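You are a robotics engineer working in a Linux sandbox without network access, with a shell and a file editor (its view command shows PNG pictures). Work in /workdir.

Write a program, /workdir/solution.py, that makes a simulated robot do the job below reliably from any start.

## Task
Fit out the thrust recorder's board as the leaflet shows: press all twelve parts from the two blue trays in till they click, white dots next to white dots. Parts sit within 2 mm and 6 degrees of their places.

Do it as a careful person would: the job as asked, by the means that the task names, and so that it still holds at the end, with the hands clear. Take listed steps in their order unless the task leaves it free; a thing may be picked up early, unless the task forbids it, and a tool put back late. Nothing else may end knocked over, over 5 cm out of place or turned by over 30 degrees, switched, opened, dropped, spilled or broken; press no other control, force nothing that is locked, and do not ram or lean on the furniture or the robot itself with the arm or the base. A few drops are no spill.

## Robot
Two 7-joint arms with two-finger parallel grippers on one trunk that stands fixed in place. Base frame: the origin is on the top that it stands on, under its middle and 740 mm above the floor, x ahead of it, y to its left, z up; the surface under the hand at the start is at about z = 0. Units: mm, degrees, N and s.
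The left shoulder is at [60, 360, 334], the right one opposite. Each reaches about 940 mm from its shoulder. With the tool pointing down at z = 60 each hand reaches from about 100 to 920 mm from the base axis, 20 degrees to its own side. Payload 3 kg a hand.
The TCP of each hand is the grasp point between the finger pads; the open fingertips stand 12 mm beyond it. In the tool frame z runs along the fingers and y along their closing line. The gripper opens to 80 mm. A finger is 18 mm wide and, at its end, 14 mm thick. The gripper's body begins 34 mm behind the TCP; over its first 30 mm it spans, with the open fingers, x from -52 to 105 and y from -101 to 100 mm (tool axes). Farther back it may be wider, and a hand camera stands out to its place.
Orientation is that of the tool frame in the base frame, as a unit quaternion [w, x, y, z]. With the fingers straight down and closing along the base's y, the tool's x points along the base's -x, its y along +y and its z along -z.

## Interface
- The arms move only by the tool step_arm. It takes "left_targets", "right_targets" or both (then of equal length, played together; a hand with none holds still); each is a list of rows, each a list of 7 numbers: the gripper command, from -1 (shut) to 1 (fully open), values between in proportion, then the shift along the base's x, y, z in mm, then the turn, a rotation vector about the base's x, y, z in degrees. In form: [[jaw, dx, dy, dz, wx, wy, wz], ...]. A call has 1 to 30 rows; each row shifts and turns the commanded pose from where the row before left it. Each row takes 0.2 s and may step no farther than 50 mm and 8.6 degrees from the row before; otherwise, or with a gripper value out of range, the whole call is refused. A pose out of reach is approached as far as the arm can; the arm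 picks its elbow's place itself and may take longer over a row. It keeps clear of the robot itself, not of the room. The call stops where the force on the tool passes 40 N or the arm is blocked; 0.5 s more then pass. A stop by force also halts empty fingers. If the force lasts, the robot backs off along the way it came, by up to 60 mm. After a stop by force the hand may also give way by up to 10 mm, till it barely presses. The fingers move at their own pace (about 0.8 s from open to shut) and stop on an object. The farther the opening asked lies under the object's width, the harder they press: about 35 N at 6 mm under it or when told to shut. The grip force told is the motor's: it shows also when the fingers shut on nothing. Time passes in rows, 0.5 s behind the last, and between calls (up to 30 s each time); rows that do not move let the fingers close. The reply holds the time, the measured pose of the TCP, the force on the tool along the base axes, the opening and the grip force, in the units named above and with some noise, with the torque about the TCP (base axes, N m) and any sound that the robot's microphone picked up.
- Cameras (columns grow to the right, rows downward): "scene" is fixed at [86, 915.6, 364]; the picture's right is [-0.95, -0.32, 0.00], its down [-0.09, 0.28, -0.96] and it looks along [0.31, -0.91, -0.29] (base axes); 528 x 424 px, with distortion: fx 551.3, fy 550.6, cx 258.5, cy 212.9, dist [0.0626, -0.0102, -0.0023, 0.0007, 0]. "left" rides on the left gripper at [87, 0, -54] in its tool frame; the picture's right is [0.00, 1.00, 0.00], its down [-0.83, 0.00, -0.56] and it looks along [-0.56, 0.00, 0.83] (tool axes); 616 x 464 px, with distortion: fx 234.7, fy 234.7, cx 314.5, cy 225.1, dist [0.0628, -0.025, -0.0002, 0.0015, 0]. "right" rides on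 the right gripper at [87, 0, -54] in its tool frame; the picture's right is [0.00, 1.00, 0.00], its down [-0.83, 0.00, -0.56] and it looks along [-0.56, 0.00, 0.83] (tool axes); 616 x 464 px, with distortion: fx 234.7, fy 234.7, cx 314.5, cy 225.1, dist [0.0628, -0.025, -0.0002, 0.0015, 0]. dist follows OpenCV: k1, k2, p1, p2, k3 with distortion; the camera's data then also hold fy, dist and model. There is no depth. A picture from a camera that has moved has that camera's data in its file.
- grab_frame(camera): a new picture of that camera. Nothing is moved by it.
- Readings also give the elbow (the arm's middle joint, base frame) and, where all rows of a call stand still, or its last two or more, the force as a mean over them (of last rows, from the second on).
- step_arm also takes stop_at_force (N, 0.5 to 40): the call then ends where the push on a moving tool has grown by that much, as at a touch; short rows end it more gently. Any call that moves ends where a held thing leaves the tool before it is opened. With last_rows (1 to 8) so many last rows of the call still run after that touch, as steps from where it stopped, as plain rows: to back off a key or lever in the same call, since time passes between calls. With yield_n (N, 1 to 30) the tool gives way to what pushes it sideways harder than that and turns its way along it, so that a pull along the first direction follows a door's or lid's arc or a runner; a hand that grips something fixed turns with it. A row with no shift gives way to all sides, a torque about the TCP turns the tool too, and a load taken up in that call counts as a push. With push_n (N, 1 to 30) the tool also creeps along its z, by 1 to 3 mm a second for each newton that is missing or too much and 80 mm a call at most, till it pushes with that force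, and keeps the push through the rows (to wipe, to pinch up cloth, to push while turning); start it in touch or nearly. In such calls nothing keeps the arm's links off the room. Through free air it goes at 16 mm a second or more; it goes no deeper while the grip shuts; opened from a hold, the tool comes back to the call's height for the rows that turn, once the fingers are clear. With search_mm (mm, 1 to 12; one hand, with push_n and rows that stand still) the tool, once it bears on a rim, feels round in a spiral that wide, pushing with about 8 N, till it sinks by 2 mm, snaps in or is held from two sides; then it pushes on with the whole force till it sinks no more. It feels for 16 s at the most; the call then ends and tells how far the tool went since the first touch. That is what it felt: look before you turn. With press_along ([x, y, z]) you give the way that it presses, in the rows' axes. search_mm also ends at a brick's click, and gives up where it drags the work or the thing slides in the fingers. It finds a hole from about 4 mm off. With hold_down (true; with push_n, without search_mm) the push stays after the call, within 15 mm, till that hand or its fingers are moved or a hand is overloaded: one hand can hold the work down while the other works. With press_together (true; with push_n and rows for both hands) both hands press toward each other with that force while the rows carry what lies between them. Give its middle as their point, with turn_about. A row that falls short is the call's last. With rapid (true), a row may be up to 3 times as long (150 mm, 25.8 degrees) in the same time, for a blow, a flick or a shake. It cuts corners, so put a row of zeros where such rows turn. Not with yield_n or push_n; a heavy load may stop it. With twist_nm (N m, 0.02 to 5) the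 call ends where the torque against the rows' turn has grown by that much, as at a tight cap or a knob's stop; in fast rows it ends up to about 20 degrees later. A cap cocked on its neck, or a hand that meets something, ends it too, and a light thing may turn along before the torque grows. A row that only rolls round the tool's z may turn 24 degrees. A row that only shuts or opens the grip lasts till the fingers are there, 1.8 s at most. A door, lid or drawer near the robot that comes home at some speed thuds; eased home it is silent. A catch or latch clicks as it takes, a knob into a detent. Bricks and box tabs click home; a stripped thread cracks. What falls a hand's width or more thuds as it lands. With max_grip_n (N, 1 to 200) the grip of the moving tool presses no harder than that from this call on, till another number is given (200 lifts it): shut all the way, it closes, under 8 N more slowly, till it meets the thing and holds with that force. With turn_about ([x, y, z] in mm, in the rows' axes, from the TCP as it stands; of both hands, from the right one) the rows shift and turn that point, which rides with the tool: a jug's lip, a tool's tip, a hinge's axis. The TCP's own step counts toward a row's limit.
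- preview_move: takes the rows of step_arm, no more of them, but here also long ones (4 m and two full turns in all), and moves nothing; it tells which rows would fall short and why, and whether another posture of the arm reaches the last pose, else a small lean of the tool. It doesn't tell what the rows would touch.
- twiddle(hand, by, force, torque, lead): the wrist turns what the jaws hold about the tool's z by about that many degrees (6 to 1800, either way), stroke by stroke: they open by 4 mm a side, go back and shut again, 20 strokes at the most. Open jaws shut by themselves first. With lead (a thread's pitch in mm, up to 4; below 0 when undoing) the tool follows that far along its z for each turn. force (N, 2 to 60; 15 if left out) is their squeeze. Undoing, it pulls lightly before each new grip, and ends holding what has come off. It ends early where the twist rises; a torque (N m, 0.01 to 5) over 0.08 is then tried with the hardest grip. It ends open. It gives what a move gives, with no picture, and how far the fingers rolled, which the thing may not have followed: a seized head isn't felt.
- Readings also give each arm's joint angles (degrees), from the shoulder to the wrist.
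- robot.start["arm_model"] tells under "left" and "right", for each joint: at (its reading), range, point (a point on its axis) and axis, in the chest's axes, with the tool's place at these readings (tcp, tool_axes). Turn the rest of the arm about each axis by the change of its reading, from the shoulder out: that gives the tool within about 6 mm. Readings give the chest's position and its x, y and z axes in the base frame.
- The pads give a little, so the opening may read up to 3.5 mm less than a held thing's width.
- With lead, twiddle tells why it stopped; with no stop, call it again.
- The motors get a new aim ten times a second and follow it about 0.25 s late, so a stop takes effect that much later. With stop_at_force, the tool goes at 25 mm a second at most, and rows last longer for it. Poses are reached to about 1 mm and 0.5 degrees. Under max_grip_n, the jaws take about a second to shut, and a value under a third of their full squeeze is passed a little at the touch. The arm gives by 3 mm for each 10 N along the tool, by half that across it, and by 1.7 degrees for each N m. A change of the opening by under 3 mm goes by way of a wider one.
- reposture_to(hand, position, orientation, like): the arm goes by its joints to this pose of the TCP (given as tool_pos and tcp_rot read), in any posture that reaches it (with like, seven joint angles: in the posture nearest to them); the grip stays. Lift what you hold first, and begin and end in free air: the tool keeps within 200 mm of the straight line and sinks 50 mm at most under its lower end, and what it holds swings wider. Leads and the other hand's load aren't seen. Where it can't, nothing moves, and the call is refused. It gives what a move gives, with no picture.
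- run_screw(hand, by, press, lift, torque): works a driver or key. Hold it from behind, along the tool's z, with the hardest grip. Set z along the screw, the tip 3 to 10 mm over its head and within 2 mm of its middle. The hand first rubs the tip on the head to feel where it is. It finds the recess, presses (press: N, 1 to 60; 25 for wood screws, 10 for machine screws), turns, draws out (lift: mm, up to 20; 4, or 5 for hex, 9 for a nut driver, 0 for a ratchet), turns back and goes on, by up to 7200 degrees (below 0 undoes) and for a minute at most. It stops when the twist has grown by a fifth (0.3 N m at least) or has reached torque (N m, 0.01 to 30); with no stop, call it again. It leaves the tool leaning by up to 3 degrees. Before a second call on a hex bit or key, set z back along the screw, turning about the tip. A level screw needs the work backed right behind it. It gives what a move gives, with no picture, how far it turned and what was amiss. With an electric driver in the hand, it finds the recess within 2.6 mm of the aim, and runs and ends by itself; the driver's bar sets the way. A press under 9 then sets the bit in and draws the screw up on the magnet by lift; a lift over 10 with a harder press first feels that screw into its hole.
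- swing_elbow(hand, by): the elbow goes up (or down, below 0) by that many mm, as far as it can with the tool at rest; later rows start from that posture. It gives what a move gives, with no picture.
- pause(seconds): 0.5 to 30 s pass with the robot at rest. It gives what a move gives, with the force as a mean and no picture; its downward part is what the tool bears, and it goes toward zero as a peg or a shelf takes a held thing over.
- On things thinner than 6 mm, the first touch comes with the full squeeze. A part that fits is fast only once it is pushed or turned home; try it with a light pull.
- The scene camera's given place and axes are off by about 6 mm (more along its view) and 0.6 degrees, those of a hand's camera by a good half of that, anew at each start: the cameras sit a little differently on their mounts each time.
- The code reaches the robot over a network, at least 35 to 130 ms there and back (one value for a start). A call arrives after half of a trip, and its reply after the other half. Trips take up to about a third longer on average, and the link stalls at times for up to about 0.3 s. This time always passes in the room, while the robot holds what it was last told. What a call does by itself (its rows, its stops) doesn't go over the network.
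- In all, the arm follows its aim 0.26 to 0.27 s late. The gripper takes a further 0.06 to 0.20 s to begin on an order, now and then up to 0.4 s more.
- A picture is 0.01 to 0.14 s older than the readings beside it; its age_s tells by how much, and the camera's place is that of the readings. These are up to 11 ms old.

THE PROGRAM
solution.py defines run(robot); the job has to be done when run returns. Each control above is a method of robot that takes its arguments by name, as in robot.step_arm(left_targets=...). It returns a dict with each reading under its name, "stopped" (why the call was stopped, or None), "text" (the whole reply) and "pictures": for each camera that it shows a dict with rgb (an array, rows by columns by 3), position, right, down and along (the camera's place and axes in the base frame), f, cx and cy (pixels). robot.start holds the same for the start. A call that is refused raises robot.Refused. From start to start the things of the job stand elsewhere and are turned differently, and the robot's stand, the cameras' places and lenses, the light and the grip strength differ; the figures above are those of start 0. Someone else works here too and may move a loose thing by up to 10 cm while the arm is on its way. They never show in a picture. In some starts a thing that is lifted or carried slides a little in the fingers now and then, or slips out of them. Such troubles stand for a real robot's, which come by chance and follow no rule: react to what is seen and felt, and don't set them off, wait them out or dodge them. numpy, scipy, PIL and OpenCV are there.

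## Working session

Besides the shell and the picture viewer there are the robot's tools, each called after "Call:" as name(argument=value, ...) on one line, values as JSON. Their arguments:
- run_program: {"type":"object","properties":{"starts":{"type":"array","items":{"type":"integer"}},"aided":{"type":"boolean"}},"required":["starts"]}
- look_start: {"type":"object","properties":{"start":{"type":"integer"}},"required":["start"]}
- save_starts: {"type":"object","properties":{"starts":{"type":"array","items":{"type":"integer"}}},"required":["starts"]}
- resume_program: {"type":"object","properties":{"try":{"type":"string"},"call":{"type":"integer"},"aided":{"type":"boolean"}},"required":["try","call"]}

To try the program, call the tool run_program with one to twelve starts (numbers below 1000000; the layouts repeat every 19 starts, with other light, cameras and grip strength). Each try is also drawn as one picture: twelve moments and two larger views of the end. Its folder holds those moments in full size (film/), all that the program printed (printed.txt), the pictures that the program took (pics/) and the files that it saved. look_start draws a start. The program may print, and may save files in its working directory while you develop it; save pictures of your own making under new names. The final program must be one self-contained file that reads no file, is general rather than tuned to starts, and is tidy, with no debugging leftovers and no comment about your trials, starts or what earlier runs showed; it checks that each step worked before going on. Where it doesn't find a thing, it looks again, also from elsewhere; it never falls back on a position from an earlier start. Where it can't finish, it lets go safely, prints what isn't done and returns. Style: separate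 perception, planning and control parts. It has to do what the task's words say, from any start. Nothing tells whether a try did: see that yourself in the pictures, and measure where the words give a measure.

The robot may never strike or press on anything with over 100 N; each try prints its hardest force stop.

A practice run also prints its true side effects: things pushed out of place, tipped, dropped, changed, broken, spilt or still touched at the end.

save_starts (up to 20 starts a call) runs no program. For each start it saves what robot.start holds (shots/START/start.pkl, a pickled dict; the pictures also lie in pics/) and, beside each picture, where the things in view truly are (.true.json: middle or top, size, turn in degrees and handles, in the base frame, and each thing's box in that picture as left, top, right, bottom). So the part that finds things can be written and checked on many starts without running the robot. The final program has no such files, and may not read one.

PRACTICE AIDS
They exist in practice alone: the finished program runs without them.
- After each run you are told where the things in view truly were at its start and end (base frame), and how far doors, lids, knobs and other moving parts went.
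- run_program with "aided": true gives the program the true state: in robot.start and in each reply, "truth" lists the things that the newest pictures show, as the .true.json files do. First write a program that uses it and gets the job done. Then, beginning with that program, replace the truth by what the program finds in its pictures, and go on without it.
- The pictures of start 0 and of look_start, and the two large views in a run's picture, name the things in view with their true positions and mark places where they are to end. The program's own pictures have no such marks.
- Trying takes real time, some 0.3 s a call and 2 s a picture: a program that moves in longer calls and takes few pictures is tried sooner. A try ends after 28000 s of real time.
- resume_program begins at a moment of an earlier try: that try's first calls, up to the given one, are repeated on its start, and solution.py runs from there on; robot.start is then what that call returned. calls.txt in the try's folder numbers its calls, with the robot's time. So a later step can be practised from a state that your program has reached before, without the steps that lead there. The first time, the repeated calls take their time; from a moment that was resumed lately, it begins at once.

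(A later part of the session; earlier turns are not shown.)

```bash
cd /workdir; cat src/r_arm.py src/s_scout.py
```

```text
# ======================================================================================================================
# Control: one arm
# ======================================================================================================================

class Setback(Exception):
    """A step did not work out; the message tells how."""


class Load:
    """A part in a hand: the hold that was taken, the part's pose in the tool's frame and the width that the jaws read."""

    def __init__(self, kind, hold, grip, width):
        self.kind, self.hold, self.grip, self.width = kind, hold, grip, width
        self.origins = []  # the tool's pose where the part lay, if this hand has picked it up
        self.has_clicked = False


def rows_along(start, way, jaw, pace=45., turn=8.):
    """Rows of step_arm that lead through the poses."""
    rows = []
    for pose in way:
        twist = start.twist_to(pose)
        count = int(np.ceil(max(norm(twist[:3]) / pace, norm(twist[3:]) / turn, 1)))
        rows += [[jaw, *map(float, twist / count)]] * count
        start = pose
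    return rows


class Arm:
    """One arm with its hand and its camera. Every move is laid out from where the hand is measured to be."""

    EMPTY_WIDTH = 1.5

    def __init__(self, robot, name, readings, sounds):
        self.robot, self.name, self.readings, self.sounds = robot, name, readings, sounds
        self.opening, self.load, self.table_z, self.casts = FULL_OPENING, None, 0., []
        self.eye = self.pose.inv() @ camera_of(robot.start['pictures'][name])
        chest = Pose(readings['chest position'], np.transpose(readings['chest axes']))
        self.linkage = Linkage(robot.start['arm_model'][name], chest)

    def reading(self, what):
        return self.readings[f'{self.name}_{what}']

    @property
    def pose(self):
        return Pose(self.reading('tool_pos'), Rotation.from_quat(np.roll(self.reading('tcp_rot'), -1)).as_matrix())

    @property
    def posture(self):
        return np.array(self.reading('joint angles'), float)

    @property
    def width(self):
        return float(self.reading('gripper_width'))

    @property
    def force(self):
        return np.array(self.reading('ft_force'), float)

    @property
    def jaw(self):
        return float(np.clip(2 * self.opening / FULL_OPENING - 1, -1, 1))

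    @property
    def body(self):
        """The boxes of the hand and of what it holds, in the tool's frame."""
        boxes = hand_boxes(round(self.width))
        return boxes + Boxes.between(*self.load.kind.shape.bounds).at(self.load.grip) if self.load else boxes

    @property
    def boxes(self):
        """The boxes of the whole arm where it is."""
        points = self.linkage.frames(self.posture)[0][0]
        return self.body.at(self.pose) + Boxes.rod(*points[1:3], 70) + Boxes.rod(*points[3:5], 70)

    def still(self, count):
        return [[self.jaw, 0, 0, 0, 0, 0, 0]] * count

    def play(self, rows, **options):
        """Runs the rows; gives the reason if they were stopped."""
        for begin in range(0, len(rows), 30):
            self.heed(self.robot.step_arm(**{f'{self.name}_targets': rows[begin:begin + 30]}, **options))
            if self.readings['stopped']:
                return self.readings['stopped']
        return None

    def heed(self, reply):
        """Takes in the reply to a move: listens for parts that snap in or pop out, and checks on what is held."""
        self.readings.update(reply)
        heard = ' '.join(line for line in reply['text'].splitlines() if line.startswith('heard'))
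        self.sounds.update(sound for sound in ('snap', 'pop') if sound in heard)
        load = self.load
        if load and 'snap' in heard:
            load.has_clicked = True
        if load and not load.has_clicked:
            if self.width < self.EMPTY_WIDTH:
                self.load = None
                raise Setback(f'the {load.kind.name} slipped out of the {self.name} hand')
            if abs(self.width - load.width) > 3:
                load.width = self.width
                raise Setback(f'the {load.kind.name} has turned in the {self.name} hand')

    def step(self, shift, rest=2):
        """Shifts the aim of the hand, whether or not the hand can follow it."""
        return self.play([[self.jaw, *map(float, shift), 0, 0, 0]] + self.still(rest))

    def move(self, way, pace, rest):
        """Sends the hand through poses, so many mm a row, and lets it rest for some rows; gives the reason of a stop."""
        return self.play(rows_along(self.pose, way, self.jaw, pace) + self.still(rest))

    def follow(self, way, pace=45., rest=1):
        """Moves through free air. What the arm had given under a load is made up in a second move."""
        if not self.move(way, pace, rest) and 3 < norm(way[-1].p - self.pose.p) < 15:
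            self.move(way[-1:], pace, rest)
        self.check_arrival(way[-1])

    def swing(self, posture, may_split=True):
        """Goes by the joints to a posture, in two halves if the robot won't at once; tells whether it got there."""
        pose = self.linkage.tools(posture)[0]
        turn = np.roll(Rotation.from_matrix(pose.R).as_quat(), 1)
        try:
            self.heed(self.robot.reposture_to(hand=self.name, position=pose.p.tolist(), orientation=turn.tolist(),
                                              like=posture.tolist()))
        except self.robot.Refused:
            halves = (self.posture + posture) / 2, posture
            return may_split and abs(posture - self.posture).max() > 60 and all(self.swing(half, False) for half in halves)
        self.check_arrival(pose)
        return True

    def check_arrival(self, pose):
        stopped, miss = self.readings['stopped'], self.pose.twist_to(pose)
        if stopped or norm(miss[:3]) > 5 or norm(miss[3:]) > 4:
            raise Setback(f'the {self.name} hand did not get where it was sent ({stopped or "out of reach"})')

    def try_gliding(self, ways, onward=()):
        """Follows the first of the ways that the robot finds open, and open on from there; tells whether one was."""
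        for way in ways:
            rows = rows_along(self.pose, [*way, *onward], self.jaw, 1e4, 1e4)
            if 'every row' in self.robot.preview_move(**{f'{self.name}_targets': rows})['text']:
                self.follow(way, 30. if self.load else 45., 2)
                return True
        return False

    def settle(self, pose, back, within=.5):
        """Comes exactly to a pose. The joints stick a little, so each correction comes in anew from `back`."""
        self.follow([pose.shifted(back), pose], 15.)
        for _ in range(4):
            miss = self.pose.twist_to(pose)
            if norm(np.cross(miss[:3], unit(back))) < within and norm(miss[:3]) < 1.2 and norm(miss[3:]) < .6:
                break
            self.follow([pose.shifted(back), pose.shifted(back), pose.shifted(back / 2), pose])

    def feel(self, shift, force):
        """Moves slowly by the shift, or till it meets that force; tells whether it met it."""
        return bool(self.play(rows_along(self.pose, [self.pose.shifted(shift)], self.jaw, 3.), stop_at_force=force))

    def ease_in(self, pose, direction, distance, force):
        """Lines up short of a pose and feels its way there along a direction. Gives how far short it was stopped."""
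        self.settle(pose.shifted(-distance * direction), -5 * direction)
        for _ in range(2):
            left = (pose.p - self.pose.p) @ direction
            if left > .5 and self.feel(left * direction, force):
                self.step(-.4 * direction)
                break
        return (pose.p - self.pose.p) @ direction

    def rub(self, shift, push, count=8):
        """Moves sideways in small steps and keeps pushing down with about that force; stops where something resists."""
        for share in [0, 0] + [1 / count] * count:
            if self.step(share * shift + np.clip(.25 * (self.force[2] - push), -1, 1) * Z) or norm(self.force[:2]) > 12:
                break

    def set_opening(self, opening):
        if opening != self.opening:
            self.opening = opening
            self.play(self.still(2))

    def grip(self, kind, pose, hold):
        """Shuts the fingers on a part. They centre it and square it up, but leave it where it is along their pads."""
        self.set_opening(0)
        self.play(self.still(2))
        if not max(hold.least_width - 3.5, self.EMPTY_WIDTH) < self.width < hold.width + 1.5:
            self.set_opening(max(hold.opening, self.width + 4))
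            raise Setback(f'the {self.name} hand did not get a proper hold of the {kind.name}')
        grip = hold.tool.inv()
        off = (self.pose.inv() @ pose).p - grip.p
        self.load = Load(kind, hold, grip.shifted(off * [1, 0, 1]), self.width)

    def release(self, wider=0):
        hold, self.load = self.load.hold, None
        self.set_opening(max(hold.letting_go, self.width + 4) + wider)

    def leave(self):
        """Rises from a part, as far as the arm can follow."""
        stopped = self.move(approach(self.pose), 14., 2)
        if stopped:
            raise Setback(f'the {self.name} hand is caught ({stopped})')

    def press(self, goal, entry, step, limit):
        """Pushes down in small steps till something clicks or resists, and eases off.

        `goal` is the tool's pose with the part home, `entry` how far above that the part meets its socket. Tells
        whether it clicked and how far above the goal the tool ended.
        """
        self.settle(goal.shifted((entry + 3) * Z), 4 * Z, .35)
        aim, clicks = self.pose.p[2], self.sounds['snap']
        while self.sounds['snap'] == clicks and aim > goal.p[2] - 14 and self.pose.p[2] > goal.p[2] - 3.5:
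            stopped, aim = self.step(-step * Z), aim - step
            if stopped or self.force[2] > (min(limit, 11) if self.pose.p[2] > goal.p[2] + entry else limit):
                break
        has_clicked = self.sounds['snap'] > clicks
        if has_clicked and limit > 10 and self.force[2] < 8:
            self.step(-step * Z)
            aim -= step
        height = self.pose.p[2] - goal.p[2]
        self.step(.8 * max(self.pose.p[2] - aim, 0) * Z)
        return has_clicked, height

    def is_held_down(self):
        """Pulls up lightly, and tells whether the held part resists."""
        self.step(3.5 * Z, 3)
        resists = self.force[2] < -4
        if resists:
            self.step(-3 * Z)
        return resists

    def look(self):
        """A new view from the hand's camera, placed by the tool's reading, in true colours and without the hand."""
        view = View(self.robot.grab_frame(camera=self.name)['pictures'][self.name], self.name, self.pose, self.eye)
        if view.camera.p[2] > 300 or not self.casts:
            self.casts.append(view.colour_cast())
        view.rgb /= np.median(self.casts, axis=0)
        return view.without(Shape(finger_solids(self.width) + HAND_SOLIDS[:1]), view.tool)


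# ======================================================================================================================
# Control: two arms in one room
# ======================================================================================================================

class Hands:
    """Moves the hands about the scene. While one works, the other waits high up at its side."""

    def __init__(self, robot, scene):
        readings, self.sounds = dict(robot.start), collections.Counter()
        self.arms = {hand: Arm(robot, hand, readings, self.sounds) for hand in SHOULDERS}
        self.scene, self.active = scene, 'left'

    def navigator(self, arm):
        other = self.arms[other_hand(arm.name)].boxes
        return Navigator(arm.name, arm.linkage, arm.body, self.scene.obstacles() + other, self.scene.bulky + other)

    def reaches(self, hand, goal, *onward):
        """Whether an arm has a posture for a pose and for gliding on from there, once the other arm is out of its way."""
        navigator = Navigator(hand, self.arms[hand].linkage, HAND_BOXES, self.scene.obstacles(), self.scene.bulky)
        return bool(navigator.entries(goal, onward, Navigator.HEIGHTS[0]))

    def try_hop(self, arm, goal, *onward, room=0.):
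        """As try_travel, for a goal so near that the hand can glide there."""
        navigator = self.navigator(arm)
        return (arm.body.at(goal).gap(navigator.obstacles) > room
                and arm.try_gliding(navigator.short_ways(arm.posture, arm.pose, goal, onward), onward))

    def try_travel(self, arm, goal, *onward, room=0.):
        """Takes a hand to a pose that leaves it so much room and from which it can glide on; tells whether it did."""
        navigator = self.navigator(arm)
        if arm.body.at(goal).gap(navigator.obstacles) <= room:
            return False
        if self.try_hop(arm, goal, *onward):
            return True
        for height in Navigator.HEIGHTS:
            for entry in navigator.entries(goal, onward, height):
                arm.try_gliding(navigator.exits(arm.posture, arm.pose, height))
                postures = navigator.swings(arm.posture, entry)
                if postures and all(arm.swing(posture) for posture in postures):
                    return arm.try_gliding([[goal]], onward)
        return False

    def park(self, arm):
        goals = parking_poses(arm.name)
        if min(norm(goal.p - arm.pose.p) for goal in goals) > 40 and not any(self.try_travel(arm, goal) for goal in goals):
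            raise Setback(f'the {arm.name} hand finds no way aside')

    def park_both(self):
        for arm in sorted(self.arms.values(), key=lambda arm: side_of(arm.name) * arm.pose.p[1]):
            self.park(arm)

    def rise(self):
        """Takes both hands straight up from where they start, and aside."""
        for arm in self.arms.values():
            self.scene.note_room(arm.pose.p[1] - 135, arm.pose.p[1] + 135)
            arm.follow([arm.pose.at_height(max(arm.pose.p[2], 400))])
        self.park_both()

    def engage(self, hand):
        """Makes room for a hand; gives its arm."""
        self.park(self.arms[other_hand(hand)])
        self.active = hand
        if self.scene.board:
            self.scene.board = self.scene.board.at_height(self.arms[hand].table_z)
        return self.arms[hand]


# ======================================================================================================================
# Control: looking about
# ======================================================================================================================

class Scout:
    """Takes the cameras to where they are needed and keeps the scene up to date."""

    SURE_LIKENESS, LEAST_LIKENESS = .32, .2

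    def __init__(self, hands, scene):
        self.hands, self.scene = hands, scene
        self.has_bearings, self.surveys = False, 0

    def view_from(self, hand, poses):
        """A view from the first of the poses that the hand can get to, in a list; an empty one if it gets to none."""
        for pose in poses:
            if self.hands.reaches(hand, pose) and self.hands.try_travel(self.hands.engage(hand), pose, room=4.):
                return [self.hands.arms[hand].look()]
        return []

    def views_from_above(self, places):
        """Views from above places (y, x): first by the hand that is at work, then by the other; each from the middle out."""
        side = side_of(self.hands.active)
        return [view for y, x in sorted(places, key=lambda place: (side * place[0] <= 0, abs(place[0])))
                for view in self.view_from('left' if y > 0 else 'right', overhead_poses(y, x))]

    def plain(self, view):
        return in_plain_light(view, view.outline(BOARD_BASE, self.scene.board))

    def look_at(self, place, misfit, hands):
        """A close view of a place, from the direction with the least misfit that one of the hands can manage; or None."""
        tools = {hand: self.hands.arms[hand].pose for hand in hands}
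        liked = min(hands, key=lambda hand: easiest_strain(hand, place) + .5 * (hand != self.hands.active))
        for hand, pose in itertools.islice(close_poses(self.scene, tools, place, misfit, liked), 60):
            for view in self.view_from(hand, [pose]):
                return self.plain(view)
        return None

    def spot_board(self, views):
        """Searches views from above for the board; tells whether one shows it clearly."""
        likeness, board = max((search_board(view, self.scene.seated) for view in views), key=first, default=(0, None))
        if likeness > (self.LEAST_LIKENESS + self.SURE_LIKENESS) / 2:
            self.scene.board = board
        return likeness > self.SURE_LIKENESS

    def get_bearings(self):
        """Finds the board and the leaflet, and by the board each camera's true place on its hand."""
        views = []
        for ys in ((80, -80), (-200, 200), (0, 320)):
            views += self.views_from_above([(y, 390) for y in ys])
            if self.spot_board(views):
                break
        if self.scene.board is None:
            raise Setback('the board is nowhere to be seen')
        self.scene.note_leaflet(Overview(views, self.scene.board), np.array([15, 28, 15]))
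        self.scene.note_room(self.scene.board.p[1] - 600, self.scene.board.p[1] + 600)
        for hand in (self.hands.active, other_hand(self.hands.active)):
            self.calibrate(hand)
        self.has_bearings = True

    def calibrate(self, hand):
        arm = self.hands.arms[hand]
        for _ in range(3):
            views = [view for poses in calibration_poses(hand, self.scene.board) for view in self.view_from(hand, poses)]
            table_z = self.feel_table_height(arm)
            if len(views) >= 3 and abs(table_z) < 3:
                eye, board, misfit = calibrate(views, arm.eye, self.scene.board.at_height(table_z))
                if misfit < 2:
                    arm.eye, arm.table_z, self.scene.board = eye, board.p[2], board
                    return
            self.spot_board(self.view_from(hand, overhead_poses(self.scene.board.p[1])))
        raise Setback(f'the views of the {hand} camera do not agree')

    def feel_table_height(self, arm):
        """The table's height as this arm has it, by a light touch on the empty socket in the middle of the board."""
        socket = min(SOCKETS, key=lambda socket: norm(socket.seat.p))
        arm.set_opening(0)
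        for tool in pushing_tools(self.scene, socket, arm.name, SOCKET_Z):
            if self.hands.try_travel(arm, *way_down(tool)):
                arm.follow(approach(tool)[:1], 15.)
                arm.feel(-22 * Z, 3.)
                arm.play(arm.still(2))
                height = arm.pose.p[2] - FINGER_REACH - SOCKET_Z
                arm.leave()
                return height
        return 0.

    def survey(self):
        """Looks the whole table over."""
        views = self.views_from_above(survey_places(self.scene.board.p[1], self.surveys))
        self.surveys += 1
        if len(views) < 3:
            raise Setback('the table cannot be surveyed')
        near = sorted(views, key=lambda view: norm(view.camera.p - self.scene.board.p))[:2]
        if not (self.follow_board(near[0]) or self.spot_board(near)):
            self.spot_board(views)
        self.scene.note_all(Overview(views, self.scene.board))

    def follow_board(self, view):
        """Refines the board's pose by a view; tells whether the view shows it about where it was."""
        likeness, board = track_board(view, self.scene.board, self.scene.seated)
        is_there = likeness > (self.LEAST_LIKENESS if norm(self.scene.board.twist_to(board)) < 3 else self.SURE_LIKENESS)
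        if is_there:
            table_z = self.hands.arms[view.hand].table_z
            self.scene.board = fit_board(view, board.at_height(table_z), self.scene.seated)[0]
        return is_there

    def find(self, kind):
        """A loose part of a kind, looked at closely. If none is where the survey had one, the table is surveyed anew."""
        def rank(part):
            return not part.is_likely, self.scene.floor_at(part.place) < DECK_Z / 2, part.pose is None

        for is_fresh in (False, True):
            if is_fresh:
                self.survey()
            for part in sorted(self.scene.parts, key=rank):
                if kind in part.kinds and part in self.scene.parts and not part.views and (is_fresh or part.is_likely):
                    self.examine(part)
                if part.views and part.kind is kind:
                    self.examine_round(part)
                    if part in self.scene.parts:
                        return part
        raise Setback(f'no {kind.name} is to be seen')

    def examine_round(self, part):
        """Looks closely at whatever lies so near a part that the fingers could meet it."""
        for other in list(self.scene.parts):
            if other in self.scene.parts and other.pose is None and other.is_likely and other.boxes().gap(part.boxes(), 30) < 25:
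                self.examine(other)

    def examine(self, part):
        """Finds what a part is and how it lies, and the same for its neighbours. If nothing is there, it is struck off."""
        scene, hands, place = self.scene, list(SHOULDERS), part.place
        taken, views, finding = [], [], None
        while len(taken) < (4 if finding else 2) and len(views) < (2 if finding and finding.margin > .03 else 3):
            view = self.look_at(place, new_angle_on(place, finding, taken), hands)
            if view is None:
                break
            taken, hands = taken + [view], [view.hand]
            better = recognise(part.kinds, views + [view], place, scene.floor_at(place), scene.known(part), 7 if finding else 10)
            if better:
                views, finding, place = views + [view], better, better.pose(better.kind.shape.middle)
        if len(views) < 2:
            scene.parts.remove(part)
            return
        scene.note_part(part, finding, views)
        for other in list(scene.parts):
            if other in scene.parts and other.pose is None and other.is_likely and norm(other.place - part.place) < 70:
                finding = recognise(other.kinds, views, other.place, scene.floor_at(other.place), scene.known())
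                if finding:
                    scene.note_part(other, finding, [])

    def confirm(self, part, arm):
        """Makes sure, from just above a part, that it is still there; and finds its pose as this arm has it."""
        views = [view for view in part.views if view.hand == arm.name] + [self.plain(arm.look())]
        pose, strength = refit(part.kind, views, part.pose, self.scene.known(part), [2, 2, .3, .1, .1, 2])
        if strength < .5 or norm(pose.p - part.pose.p) > 5:
            part.forget()
            raise Setback(f'the {part.kind.name} is no longer where it was')
        part.identify(part.kind, pose, views)

    def check_grip(self, arm, is_sideways=False):
        """Finds how the held part sits in the hand now. Gives the view, without the part."""
        view, load = arm.look(), arm.load
        load.grip = fit_grip(view.unmasked(), load.kind, load.grip, load.hold.side, is_sideways)
        return view.without(load.kind.shape, view.tool @ load.grip)

    def views_of_offered(self, arm, tool):
        """Takes a hand to just short of a pose at which it can take a part from the other. Gives two views on the way."""
        if self.hands.try_travel(arm, tool @ STAND_OFF, tool @ LOOK_CLOSE):
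            self.hands.try_hop(arm, tool @ LOOK_ASKANCE, room=3.)
            view = arm.look()
            if arm.try_gliding([[tool @ BACK_OFF, tool @ LOOK_CLOSE]]):
                return [view.unmasked(), arm.look().unmasked()]
        raise Setback(f'the {arm.name} hand cannot get at what the other holds out')

    def shows_seated(self, view, socket):
        pose, known = self.scene.board @ socket.seat, self.scene.known(socket)
        found, strength = refit(socket.kind, [view], pose, known, [2, 2, .3, .1, .1, 3])
        return strength > 0 and self.scene.is_at_seat(socket.kind, found, socket)

    def sees_seated(self, hand, socket, views):
        """Whether one of the views shows a part in its socket. In doubt the hand looks from further sides."""
        if any(self.shows_seated(view, socket) for view in views):
            return True
        place, taken = self.scene.board(socket.seat.p), views[-1:]
        while len(taken) < 3:
            view = self.look_at(place, new_angle_on(place, None, taken), [hand])
            if view is None:
                break
            self.follow_board(view)
            if self.shows_seated(view, socket):
                return True
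            taken.append(view)
        return False

    def views_of_board(self, hand):
        """Finds the board anew, and gives close views of it from two sides."""
        self.spot_board(self.view_from(hand, overhead_poses(self.scene.board.p[1])))
        views = [view for poses in calibration_poses(hand, self.scene.board)[:2] for view in self.view_from(hand, poses)]
        return [self.plain(view) for view in views if self.follow_board(view)]
```

```bash
cd /workdir; cat src/a_head.py src/c_things.py src/f_parts.py
```

```text
"""Fits out the thrust recorder's board: finds the twelve parts, turns them pins-down and presses them in.

The file has four parts: knowledge of the things, perception, planning and control. Units are mm, degrees and N.
"""
import collections
import copy
import functools
import itertools

import cv2
import numpy as np
from scipy.optimize import least_squares
from scipy.spatial.transform import Rotation

# ======================================================================================================================
# Geometry
# ======================================================================================================================

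X, Y, Z = np.eye(3)


def first(pair):
    return pair[0]


def rot(vector):
    """Rotation matrix of a rotation vector in degrees."""
    return cv2.Rodrigues(np.radians(np.asarray(vector, float)))[0]


def rotvec(matrix):
    """Rotation vector, in degrees, of a rotation matrix."""
    return Rotation.from_matrix(matrix).as_rotvec(degrees=True)


def norm(vector):
    return float(np.linalg.norm(vector))


def unit(vector):
    return np.asarray(vector, float) / max(norm(vector), 1e-9)


def angle_between(a, b):
    return float(np.degrees(np.arccos(np.clip(unit(a) @ unit(b), -1, 1))))


def heading(vector):
    """Direction of a vector as seen from above."""
    return float(np.degrees(np.arctan2(vector[1], vector[0])))


def wrap(angle):
    return (angle + 180) % 360 - 180


def skew(v):
    return np.array([[0, -v[2], v[1]], [v[2], 0, -v[0]], [-v[1], v[0], 0.]])


def least_turn(a, b):
    """The smallest rotation that takes direction a to direction b."""
    return rot(unit(np.cross(a, b)) * angle_between(a, b))


class Pose:
    """A rigid placement. `a @ b` chains two of them, `a(points)` maps points."""

    def __init__(self, p=(0, 0, 0), R=np.eye(3)):
        self.p, self.R = np.array(p, float), np.array(R, float)

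    def __matmul__(self, other):
        return Pose(self(other.p), self.R @ other.R)

    def __call__(self, points):
        return np.asarray(points, float) @ self.R.T + self.p

    def inv(self):
        return Pose(-self.p @ self.R, self.R.T)

    def shifted(self, shift):
        return Pose(self.p + shift, self.R)

    def nudged(self, twist):
        """Shifted by twist[:3] and turned about its own origin by twist[3:], both in the outer axes."""
        return Pose(self.p + twist[:3], rot(twist[3:]) @ self.R)

    def twist_to(self, other):
        return np.r_[other.p - self.p, rotvec(other.R @ self.R.T)]

    def at_height(self, z):
        return Pose([self.p[0], self.p[1], z], self.R)


# A part's frame: z up from the tips of its pins, x along its length, and its white dot toward -x, -y.
# The board's frame: z up from the table, x and y to the right and up as in the leaflet's picture from above.

PIN_LENGTH, BUZZER_DOT = 5., np.array([-3.37, -3.13, 0])
DECK_Z, SOCKET_Z, SHAFT_Z = 18., 24.5, 36.
MOST_TURN = 6.  # of a part in its socket
BOARD_SIZE = np.array([216., 146.])
TRAY_SIZE, TRAY_FLOOR_Z, TRAY_RIM_Z, TRAY_RIM_WIDTH = 220., 4., 14., 4.
FINGER_REACH, FINGER_WIDTH, FINGER_THICKNESS, FULL_OPENING = 12., 18., 14., 80.


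class Kind:
    """A kind of part. `body` is the box that the fingers hold, `key` the turn after which it fits again."""

    def __init__(self, name, colour, solids, body, key=360, is_round=False, seat_z=SOCKET_Z - PIN_LENGTH):
        self.name, self.colour, self.shape = name, colour, Shape(solids)
        length, width, z0, z1 = body
        self.body = np.array([[-length / 2, -width / 2, z0], [length / 2, width / 2, z1]])
        self.key, self.is_round, self.seat_z = key, is_round, seat_z
        self.height = self.shape.bounds[1, 2]
        self.height_in_the_middle = max(solid.high[2] for solid in solids if solid.low[0] < 8 and solid.high[0] > -8)
        self.radius = norm(np.ptp(self.shape.bounds, axis=0)) / 2
        self.is_flat = z1 - z0 < 3
        self.pins = [(solid.low + solid.high) / 2 for solid in solids if solid.faces[0][2][0] == 'pin']

    def spins(self):
        """The turns about its own axis after which the part looks and fits the same."""
        return [rot(Z * turn) for turn in range(0, 360, self.key)]

    def turn_between(self, one, two):
        return min(norm(rotvec(one.R @ spin @ two.R.T)) for spin in self.spins())

    def turn_of_outline(self, one, two):
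        """As turn_between, but a round part's turn about its own axis doesn't count."""
        return angle_between(one.R[:, 2], two.R[:, 2]) if self.is_round else self.turn_between(one, two)


def pins(count, pitch, rows):
    return [block('pin', (k - (count - 1) / 2) * pitch, y, .7, .7, 0, PIN_LENGTH, plain=True)
            for k in range(count) for y in rows]


def dotted(solid, x, y, rise=0.):
    return solid.mark('dot', circle(x, y, solid.high[2] + rise, 1.75), Z)


def module(name, colour, length, width, pin_count, fittings):
    rows = (2.5 - width / 2, width / 2 - 2.5)
    solids = pins(pin_count, 2.54, rows)
    solids += [block('black', 0, y, length - 5, 2.5, PIN_LENGTH, 7.5, plain=True) for y in rows]
    solids += [dotted(block(colour, 0, 0, length - .1, width - .1, 7.5, 9.1), 2.4 - length / 2, 2.3 - width / 2)]
    solids += [block(material, x, 0, a, b, 9.1, 9.1 + rise) for material, x, a, b, rise in fittings]
    return Kind(name, colour, solids, (length, width, 7.5, 9.1))


def buzzer_body():
    return dotted(drum('black', 0, 0, 6.8, 5.3, 14.9), *BUZZER_DOT[:2], .45).mark('metal', circle(0, 0, 15, 1.2), Z)


def plug_body():
    body = dotted(block('green', 0, 0, 20.8, 11.6, 5, 19.8), -8.1, -3.6)
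    for x in (np.arange(4) - 1.5) * 5.1:
        body.mark('green', circle(x, 1.4, 19.8, 1.9), Z)
        body.mark('hole', rectangle([x, -5.8, 10.9], 1.55 * X, 2.15 * Z), -Y)
    return body


AMPLIFIER = module('amplifier', 'green', 30, 20, 9, [('black', 0, 10, 5.1, 1.6), ('tan', 10, 3.1, 6, 1.5)])
CURRENT = module('current module', 'red', 26, 18, 8, [('black', 2, 10.4, 8.2, 3.5), ('metal', 10, 3, 8, 1.8)])
CLOCK = module('clock module', 'purple', 24, 22, 7, [('metal', 2, 13.1, 11.9, 3.4)])
DISPLAY = module('display', 'teal', 42, 26, 14, [('glass', 1.6, 33.5, 15.7, 2.3)])
PROCESSOR = module('processor', 'blue', 44, 19, 15,
                   [('metal', -17.8, 8, 7.6, 3.8), ('black', 2.9, 7, 7, 1.2), ('white', 12.9, 4, 5, 2)])
RELAY = Kind('relay', 'orange', pins(3, 6.2, (-5.4, 5.4)) + [dotted(block('orange', 0, 0, 18.8, 15.4, 5.5, 20.4), -6.4, -4.9)],
             (19, 15.5, 5.5, 20.5))
BUZZER = Kind('buzzer', 'black', pins(2, 6.2, (0,)) + [buzzer_body()], (14, 14, 5, 15), is_round=True)
PLUG = Kind('terminal plug', 'green', pins(4, 5.1, (0,)) + [plug_body()], (21, 12, 5, 20))
FUSE = Kind('fuse', 'yellow', [block('metal', x, 0, 4.7, .8, 0, 5.5, plain=True) for x in (-4.7, 4.7)]
            + [block('yellow', 0, 0, 18.3, 3.6, 5.5, 15.3), block('yellow', 0, 0, 19, 5, 15.3, 17.2)],
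            (19, 5, 5.5, 17.2), key=180)
KNOB = Kind('knob', 'metal', [drum('ribs', 0, 0, 8.5, 0, 12.6), drum('cap', 0, 0, 8.1, 12.6, 14.6)],
            (17, 17, 0, 14.6), key=15, is_round=True, seat_z=26.)
KINDS = (AMPLIFIER, CURRENT, FUSE, CLOCK, PROCESSOR, RELAY, BUZZER, DISPLAY, PLUG, KNOB)


class Socket:
    """A place on the board: `shape` is what stands there, `seat` the pose of the part once it is home."""

    def __init__(self, label, kind, x, y, material=None, length=0., rows=(0,), dot=None):
        self.label, self.kind, self.seat = label, kind, Pose([x, y, kind.seat_z])
        if material is None:
            solids = [block('metal', x, y, 12, 12, DECK_Z, SOCKET_Z), drum('metal', x, y, 3, SOCKET_Z, 34.5, 12)]
        else:
            solids = [block(material, x, y + row, length, 4.85, DECK_Z, SOCKET_Z).mark(
                'gold', rectangle([x, y + row, SOCKET_Z], (length / 2 - 2.4) * X, Y), Z) for row in rows]
        if dot:
            solids.append(Solid('white', [(circle(x - dot[0], y - dot[1], DECK_Z, 1.75), Z, 'mark')]))
        self.shape = Shape(solids)
        self.fitted = Shape([solid for solid in solids if solid.high[2] <= SOCKET_Z]
                            + [solid.shifted(self.seat.p) for solid in kind.shape.solids if solid.high[2] > 5.6])


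def double_socket(label, kind, x, y):
    length, width = np.ceil(2 * kind.body[1, :2])
    return Socket(label, kind, x, y, 'black', length - 1.6, (2.5 - width / 2, width / 2 - 2.5),
                  (length / 2 + 3, width / 2 + 1))


SOCKETS = (  # in the order of the leaflet's steps
    double_socket('THRUST', AMPLIFIER, -68, 44),
    double_socket('TORQUE', AMPLIFIER, -22, 44),
    Socket('FUSE', FUSE, 70, 44, 'white', 19),
    double_socket('CURRENT', CURRENT, 24, 44),
    double_socket('CLOCK', CLOCK, -14, 0),
    double_socket('CPU', PROCESSOR, -66, 0),
    double_socket('RELAY', RELAY, 30, 0),
    Socket('BUZZER', BUZZER, -6, -44, 'black', 11.4, dot=(8, 7)),
    double_socket('DISPLAY', DISPLAY, -60, -44),
    Socket('MOTOR', PLUG, 74, 0, 'green', 20.4, dot=(13.5, 7)),
    Socket('POWER', PLUG, 74, -44, 'green', 20.4, dot=(13.5, 7)),
    Socket('MENU', KNOB, 33, -44),
)
DECK = Shape([block('deck', 0, 0, 208, 138, 16.4, DECK_Z)])
BOARD_BASE = Shape([block('metal', 0, 0, *BOARD_SIZE, 0, DECK_Z)])
TRAY = Shape([block('tray', 0, 0, TRAY_SIZE, TRAY_SIZE, 0, TRAY_FLOOR_Z)]
             + [block('tray', *(axis * sign * (TRAY_SIZE - TRAY_RIM_WIDTH) / 2),
                      *(TRAY_SIZE - axis * (TRAY_SIZE - TRAY_RIM_WIDTH)), TRAY_FLOOR_Z, TRAY_RIM_Z)
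                for axis in np.eye(2) for sign in (1, -1)])
TRAY_STANDS = (Shape([block('tray', 60 * sign, 42 * sign, 24, 9, TRAY_FLOOR_Z, 11.5) for sign in (1, -1)]),
               Shape([block('tray', 60 * sign, -42 * sign, 9, 24, TRAY_FLOOR_Z, 11.5) for sign in (1, -1)]))
LEAFLET_WIDTH, LEAFLET_DEPTH, LEAFLET_LEAN = 420., 193., Pose(R=rot(Y * 31))
LEAFLET = Shape([block('white', 90, 0, 180, LEAFLET_WIDTH, 0, 310)])


def finger_solids(opening):
    """The two fingers in the tool's frame: tip, middle and root."""
    pieces = ((0, FINGER_THICKNESS, FINGER_WIDTH, -9, FINGER_REACH), (6, 21, 20, -22, -9), (8, 28, 22, -36, -22))
    return [block('hand', 0, side * (opening / 2 + (inner + outer) / 2), width, outer - inner, z0, z1)
            for side in (-1, 1) for inner, outer, width, z0, z1 in pieces]


HAND_SOLIDS = [block('hand', 0, 0, 42, 204, -108, -34), block('hand', -36, 0, 32, 36, -84, -37),
               block('hand', 97, 0, 36, 34, -82, -46), block('hand', 52, 0, 60, 12, -102, -70)]
WRIST_SOLIDS = [block('hand', 0, 0, 100, 100, -270, -108)]


class Paint:
    """How a material looks: its usual colour, how much shading changes it, and how much white glare it may add."""

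    def __init__(self, colour, shading=.25, glare=.05, tint=.07):
        self.colour = np.array(colour, np.float32)
        spread = shading ** 2 * np.outer(colour, colour) + glare ** 2 + np.diag((tint * self.colour) ** 2 + .015 ** 2)
        self.root = np.linalg.cholesky(np.linalg.inv(spread)).astype(np.float32)

    def likelihood(self, image):
        return np.exp(-.5 * (((image - self.colour) @ self.root) ** 2).sum(-1)) * np.prod(np.diag(self.root)) / 15.75


WOOD_HUE = np.float32([1.32, 1, .65])
PAINTS = {
    'white': Paint((.9, .88, .85), .2, .02, .05), 'dot': Paint((.9, .88, .85), .25, .02, .05),
    'metal': Paint((.74, .71, .7), .1, .24, .04),
    'cap': Paint((.71, .68, .64), .05, .22, .03), 'ribs': Paint((.33, .28, .23), .3, .05, .2),
    'black': Paint((.22, .21, .2), .05, .08, .07), 'glass': Paint((.16, .16, .17), .05, .12, .03),
    'pin': Paint((.5, .42, .28), .35, .07, .15), 'hole': Paint((.18, .27, .18), .4, .04, .12),
    'gold': Paint((.36, .33, .24), .33, .07, .2), 'tan': Paint((.64, .53, .35), .19, .04, .04),
    'green': Paint((.29, .54, .33), .2, .08, .05), 'red': Paint((.62, .27, .25), .2, .15, .03),
    'blue': Paint((.26, .34, .59), .17, .08, .03), 'purple': Paint((.39, .29, .49), .15, .09, .05),
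    'teal': Paint((.27, .5, .49), .23, .13, .03), 'orange': Paint((.84, .44, .24), .24, .1, .03),
    'yellow': Paint((.86, .72, .23), .25, .13, .03), 'deck': Paint((.47, .32, .22), .2, .06, .04),
    'tray': Paint((.52, .64, .73), .2, .07, .02), 'wood': Paint((.62, .47, .31), .2, .05, .02),
}


# ======================================================================================================================
# Perception: a close look at a part
# ======================================================================================================================

def in_plain_light(view, hidden):
    """A view as it would be in even light, judged by the table and the trays where they are not hidden."""
    red, green, blue = np.moveaxis(view.rgb + 1e-3, -1, 0)
    wood = (1.1 * green < red) & (red < 1.6 * green) & (.45 * green < blue) & (blue < .85 * green)
    tray = (1.2 * red < blue) & (blue < 1.9 * red) & (1.1 * red < green) & (1.04 * green < blue)
    weight = (((wood | tray) & view.clear & ~hidden) + 1e-4).astype(np.float32)
    level = green / np.where(tray, PAINTS['tray'].colour[1], PAINTS['wood'].colour[1]).astype(np.float32)
    sums = cv2.resize(np.dstack([level * weight, weight]), None, fx=.125, fy=.125, interpolation=cv2.INTER_AREA)
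    sums = blur(sums, 3.) + .03 * blur(sums, 12.)
    plain = copy.copy(view)
    plain.rgb = view.rgb / cv2.resize(sums[..., 0] / sums[..., 1], view.size[::-1])[..., None]
    return plain


def rests(kind):
    """The ways in which a part may lie, each with how unlikely it is: on its pins, a side, an end or its head."""
    upright, head = (np.eye(3), 0.), (rot(X * 180), 1.)
    if kind.is_flat:
        return [upright, head] + [(rot(X * 74 * sign), 2.) for sign in (1, -1)]
    if kind.is_round:
        return [upright, head, (rot(X * 90), .5)] + [(rot(X * 37 * sign), 1.) for sign in (1, -1) if kind is BUZZER]
    signs = (1, -1) if kind.key == 360 else (1,)
    return [upright, head] + [(rot(axis * 90 * sign), odds) for axis, odds in ((X, 0.), (Y, 1.)) for sign in signs]


def lowest(kind, pose):
    """The height of a part's lowest point."""
    return float(pose(kind.shape.corners)[:, 2].min())


class Evidence:
    """For the pixels of a patch, how much better each material explains them than what is known to be there."""

    FLOOR = .3

    def __init__(self, patch, known):
        self.patch, self.view, self.maps = patch, patch.view, {}
        self.ground = sum(PAINTS[name].likelihood(patch.image) for name in ('wood', 'tray')) / 2
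        for shape, pose in known:
            for material, mask in self.masks(shape, pose).items():
                near = grow(mask, 2)
                self.ground[near] = np.maximum(self.ground[near], PAINTS[material].likelihood(patch.image[near]))

    def masks(self, shape, pose):
        """For each material of a shape, the pixels that it covers."""
        if self.view.depth(pose(shape.box)).min() < 20:
            return {}
        self.patch.shape = shape
        names = sorted(set(shape.materials))
        canvas = np.array([0] + [names.index(name) + 1 for name in shape.materials], np.uint8)[self.patch.draw(pose)]
        seen = np.flatnonzero(np.bincount(canvas.ravel()))
        return {names[number - 1]: canvas == number for number in seen if number}

    def of(self, material):
        if material not in self.maps:
            odds = (PAINTS[material].likelihood(self.patch.image) + self.FLOOR) / (self.ground + self.FLOOR)
            self.maps[material] = (np.log(odds) * self.patch.clear * (material != 'pin')).astype(np.float32)
        return self.maps[material]

    def scores(self, shape, pose, reach):
        """The evidence for a shape at a pose, for each shift of its drawing by up to so many pixels."""
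        total = np.zeros((2 * reach + 1,) * 2, np.float32)
        for material, mask in self.masks(shape, pose).items():
            x, y, width, height = cv2.boundingRect(mask.astype(np.uint8))
            field = np.pad(self.of(material), reach)[y:y + height + 2 * reach, x:x + width + 2 * reach]
            total += cv2.matchTemplate(field, mask[y:y + height, x:x + width].astype(np.float32), cv2.TM_CCORR)
        return total

    def marks(self, kind, pose):
        """The evidence for white dots and dark holes, in light or shade: how they differ from the face round them."""
        masks, total = self.masks(kind.shape, pose), 0.
        for material, measure in (('dot', self.patch.image.min(2) + .03), ('hole', 1 / (self.patch.image.max(2) + .03))):
            if material in masks and kind.colour in masks:
                mark = masks[material] & self.patch.clear
                ring = masks[kind.colour] & grow(mark, 3) & ~grow(mark, 1)
                if ring.any():
                    total += float(np.clip(np.log(measure[mark] / np.median(measure[ring])) / .04 - 3, -5, 10).sum())
        return total

    def comb(self, shape, pose):
        """The evidence for a few pins, which mirror all colours: how they stand out from the gaps between them."""
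        pins, *gaps = (self.masks(shape, pose @ Pose(shift * X)).get('pin') for shift in (0, 2.55, -2.55))
        if pins is None or any(gap is None for gap in gaps):
            return 0.
        step = self.patch.image[pins].mean(0) - np.mean([self.patch.image[gap].mean(0) for gap in gaps], axis=0)
        return float(pins.sum() * min(norm(step) / .02, 8))

    def details(self, kind, pose):
        """The evidence for those small things that tell which way round a part is."""
        return self.marks(kind, pose) + (kind in (PLUG, BUZZER) and self.comb(kind.shape, pose))


def gather(views, place, radius, known):
    """The evidence round a place in each of the views that show it."""
    room = Shape([block('', 0, 0, 2 * radius, 2 * radius, -14, 18)])
    return [Evidence(patch, known) for patch in (Patch(view, room, Pose(place), 4) for view in views) if patch.usable]


def weigh(clues, kind, pose):
    """The evidence for a part at a pose: in all, and for each pixel that it covers."""
    layers = [clue.of(material)[mask & clue.patch.clear] for clue in clues
              for material, mask in clue.masks(kind.shape, pose).items()]
    total = float(sum(layer.sum() for layer in layers))
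    return total + sum(clue.details(kind, pose) for clue in clues), total / max(sum(layer.size for layer in layers), 100)


def fit_part(kind, views, pose, slack, steps=COARSE_TO_FINE, axes=np.eye(3)):
    return align([Patch(view, kind.shape, pose) for view in views], pose, np.array(slack, float), steps, axes)


def rough_poses(kind, clues, place, floor, reach):
    """For every way of lying and every turn, the best place near the given one; the likeliest first."""
    shape, span = kind.shape, np.arange(-reach, reach + .1, .7)
    offsets = np.stack(np.meshgrid(span, span, [0, 2, 4, 6.5, 9, 12]), -1).reshape(-1, 3)
    guesses = []
    for rest, odds in rests(kind):
        middle = np.array([*place[:2], floor - lowest(kind, Pose(-rest @ shape.middle, rest))])
        shifts = [np.round(clue.view.project(middle + offsets) - clue.view.project(middle)).astype(int) for clue in clues]
        for yaw in range(0, kind.key if abs(rest[2, 2]) > .5 else 360, 12):
            turn = rot(Z * yaw) @ rest
            pose, total = Pose(middle - turn @ shape.middle, turn), 0
            for clue, shift in zip(clues, shifts):
                most = abs(shift).max()
                total = total + clue.scores(shape, pose, most)[shift[:, 1] + most, shift[:, 0] + most]
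            guesses.append((total.max() * (1 - .03 * odds), odds, pose.shifted(offsets[total.argmax()])))
    return sorted(guesses, key=first, reverse=True)


def likely_starts(kind, clues, place, floor, reach):
    """The few likeliest rough poses that are quite unlike each other, with how unlikely each way of lying is."""
    starts = []
    for _, odds, pose in rough_poses(kind, clues, place, floor, reach):
        if len(starts) < 6 - 2 * kind.is_round and all(kind.turn_of_outline(pose, other) > 35 for _, other in starts):
            starts.append((odds, pose))
    if kind.is_round:
        odds, pose = starts[0]
        starts.append((odds, pose @ Pose(2 * kind.body.mean(0), rot(X * 180))))
    return starts


def best_roll(kind, clues, pose):
    """The turn about its own axis that brings a part's dot and pins to where the views show them."""
    return max((Pose(R=rot(Z * roll)) for roll in range(0, kind.key, 10 if kind.is_round else 180)),
               key=lambda turn: sum(clue.details(kind, pose @ turn) for clue in clues))


Finding = collections.namedtuple('Finding', 'kind pose strength margin')


def recognise(kinds, views, place, floor, known, reach=7):
    """Which of the kinds lies near a place, and how, by views in plain light. None if none of them does.

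    The finding's strength is its evidence for each pixel, its margin the share by which it beats any other reading.
    """
    clues = gather(views, [*place[:2], floor + 10], max(kind.radius for kind in kinds) + reach, known)
    if len(clues) < min(len(views), 2):
        return None
    found = []
    for kind in kinds:
        for odds, pose in likely_starts(kind, clues, place, floor, reach):
            pose = fit_part(kind, views, pose, [4, 4, 3, .1, .1, 8], (2., 1., 1., 0., 0., 0.))
            if kind is BUZZER:
                pose = pose @ best_roll(kind, clues, pose)
            found.append((weigh(clues, kind, pose)[0] * (1 - .03 * odds), odds, kind, pose))
    for _, odds, kind, pose in sorted(found, key=first, reverse=True)[:3]:
        tilted = fit_part(kind, views, pose, [4, 4, 4, 15, 15, 8])
        if norm(pose.twist_to(tilted)[3:5]) > 7 + 8 * kind.is_round:
            found.append((weigh(clues, kind, tilted)[0] * (.98 - .03 * odds), odds, kind, tilted))
    evidence, _, kind, pose = max(found, key=first)
    rival = max([0] + [one[0] for one in found if one[2] is not kind or kind.turn_of_outline(one[3], pose) > 45])
    pose = fit_part(kind, views, pose, [4, 4, 3, .1, .1, 30], FINE)
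    strength = min(weigh([clue], kind, pose)[1] for clue in clues)
    return Finding(kind, pose, strength, 1 - rival / evidence) if strength > .6 else None


def refit(kind, views, pose, known, slack):
    """A part's pose by new views, given a close one; and the strength of the evidence for it in the last view."""
    pose = fit_part(kind, views, pose, slack)
    return pose, weigh(gather(views[-1:], pose(kind.shape.middle), kind.radius + 3, known), kind, pose)[1]


def slid_to_fit(kind, views, pose, direction, reach):
    """A pose slid along a direction to where the views show the part. Fingers beside the part don't mislead this."""
    patches = [patch for patch in (Patch(view, kind.shape, pose, 28) for view in views) if patch.usable]
    clues = gather(views, pose(kind.shape.middle), kind.radius + reach, ()) if kind is BUZZER else []

    def misfit(slide):
        slid = pose.shifted(slide * direction)
        return (sum(patch.blotchiness(slid) + .02 * abs(slide) for patch in patches)
                - .4 * sum(weigh([clue], kind, slid)[1] for clue in clues))

    return pose.shifted(direction * min(sorted(np.arange(-reach, reach + .1, .5), key=abs), key=misfit))


def buzzer_spin(view, pose):
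    """How far the buzzer is turned from a pose, by the line from the hole in its top to its dot; 0 if they don't show."""
    pitch = .15
    grid = np.stack(np.meshgrid(*[np.arange(-60, 61) * pitch] * 2, [15.05]), -1)[:, :, 0]
    radius = np.linalg.norm(grid[..., :2], axis=2)
    light = np.log(cv2.remap(view.rgb.min(2), np.float32(view.project(pose(grid))), None, cv2.INTER_CUBIC).clip(0) + .03)
    light = np.clip(light - np.median(light[radius < 5.5]), -.05, .55)
    hole, dot = (blur(light, .6 * size / pitch) - blur(light, 1.3 * size / pitch) for size in (1.2, 1.75))

    def likeness(spin):
        shift = np.c_[np.eye(2), -(rot(Z * spin) @ BUZZER_DOT)[:2] / pitch]
        return np.sqrt((hole.clip(0) * cv2.warpAffine(dot, shift, dot.shape).clip(0))[radius < 2.5].max())

    spin = max(range(-48, 49), key=likeness)
    return spin if likeness(spin) > .1 else 0


def spun_to_fit(view, pose):
    """The held buzzer's pose, turned toward what a view shows. Seen aslant, its dot tells most on the near side."""
    spin = buzzer_spin(view, pose)
    doubt = 1.6 if angle_between(BUZZER_DOT, pose.inv()(view.camera.p) * FLAT[:3]) < 60 else 3.5
    return pose @ Pose(R=rot(Z * spin * (1 if abs(spin) > 2.5 * doubt else 4 / (4 + doubt ** 2))))


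def fit_grip(view, kind, grip, side, is_sideways):
    """A held part's pose in the tool's frame, given the one it had and the side that it is held from.

    One view tells little about distance, so the part is taken to have slid only up or down, or else only sideways.
    """
    pose = view.tool @ grip
    up, line = pose.R @ side, view.tool.R[:, 1]
    axes = np.array([np.cross(line, up), line, up]).T
    way, slack = (axes[:, 0], [1, 1, .1]) if is_sideways else (up, [.1, 1, 1])
    pose = fit_part(kind, [view], slid_to_fit(kind, [view], pose, way, 6), slack + [.3, .3, 1], (0.,) * 4, axes)
    return view.tool.inv() @ (spun_to_fit(view, pose) if kind is BUZZER and side[2] > .7 else pose)


def fit_offered(kind, givers_view, views, pose):
    """A part that one hand holds out, by that hand's view and the other's views of its top.

    Gives its pose, the turn about its axis that puts its dot right, and the evidence for that dot. The cameras face
    each other, so the edges tell little about its place along the line between them.
    """
    ray = unit(pose(kind.shape.middle) - givers_view.camera.p)
    pose = fit_part(kind, [givers_view] + views, slid_to_fit(kind, views, pose, ray, 6), [2, 2, .2, 1.5, 1.5, 1.5],
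                    (1., 1., 0., 0., 0., 0.), least_turn(Z, ray))
    clues = gather(views, pose(kind.shape.middle), kind.radius + 3, ())
    facing = best_roll(kind, clues, pose)
    if kind.is_round:
        facing = pose.inv() @ fit_part(kind, views, pose @ facing, [.01, .01, .01, .01, .01, 10], FINE, pose.R)
    return pose, facing, sum(clue.marks(kind, pose @ facing) for clue in clues)
```

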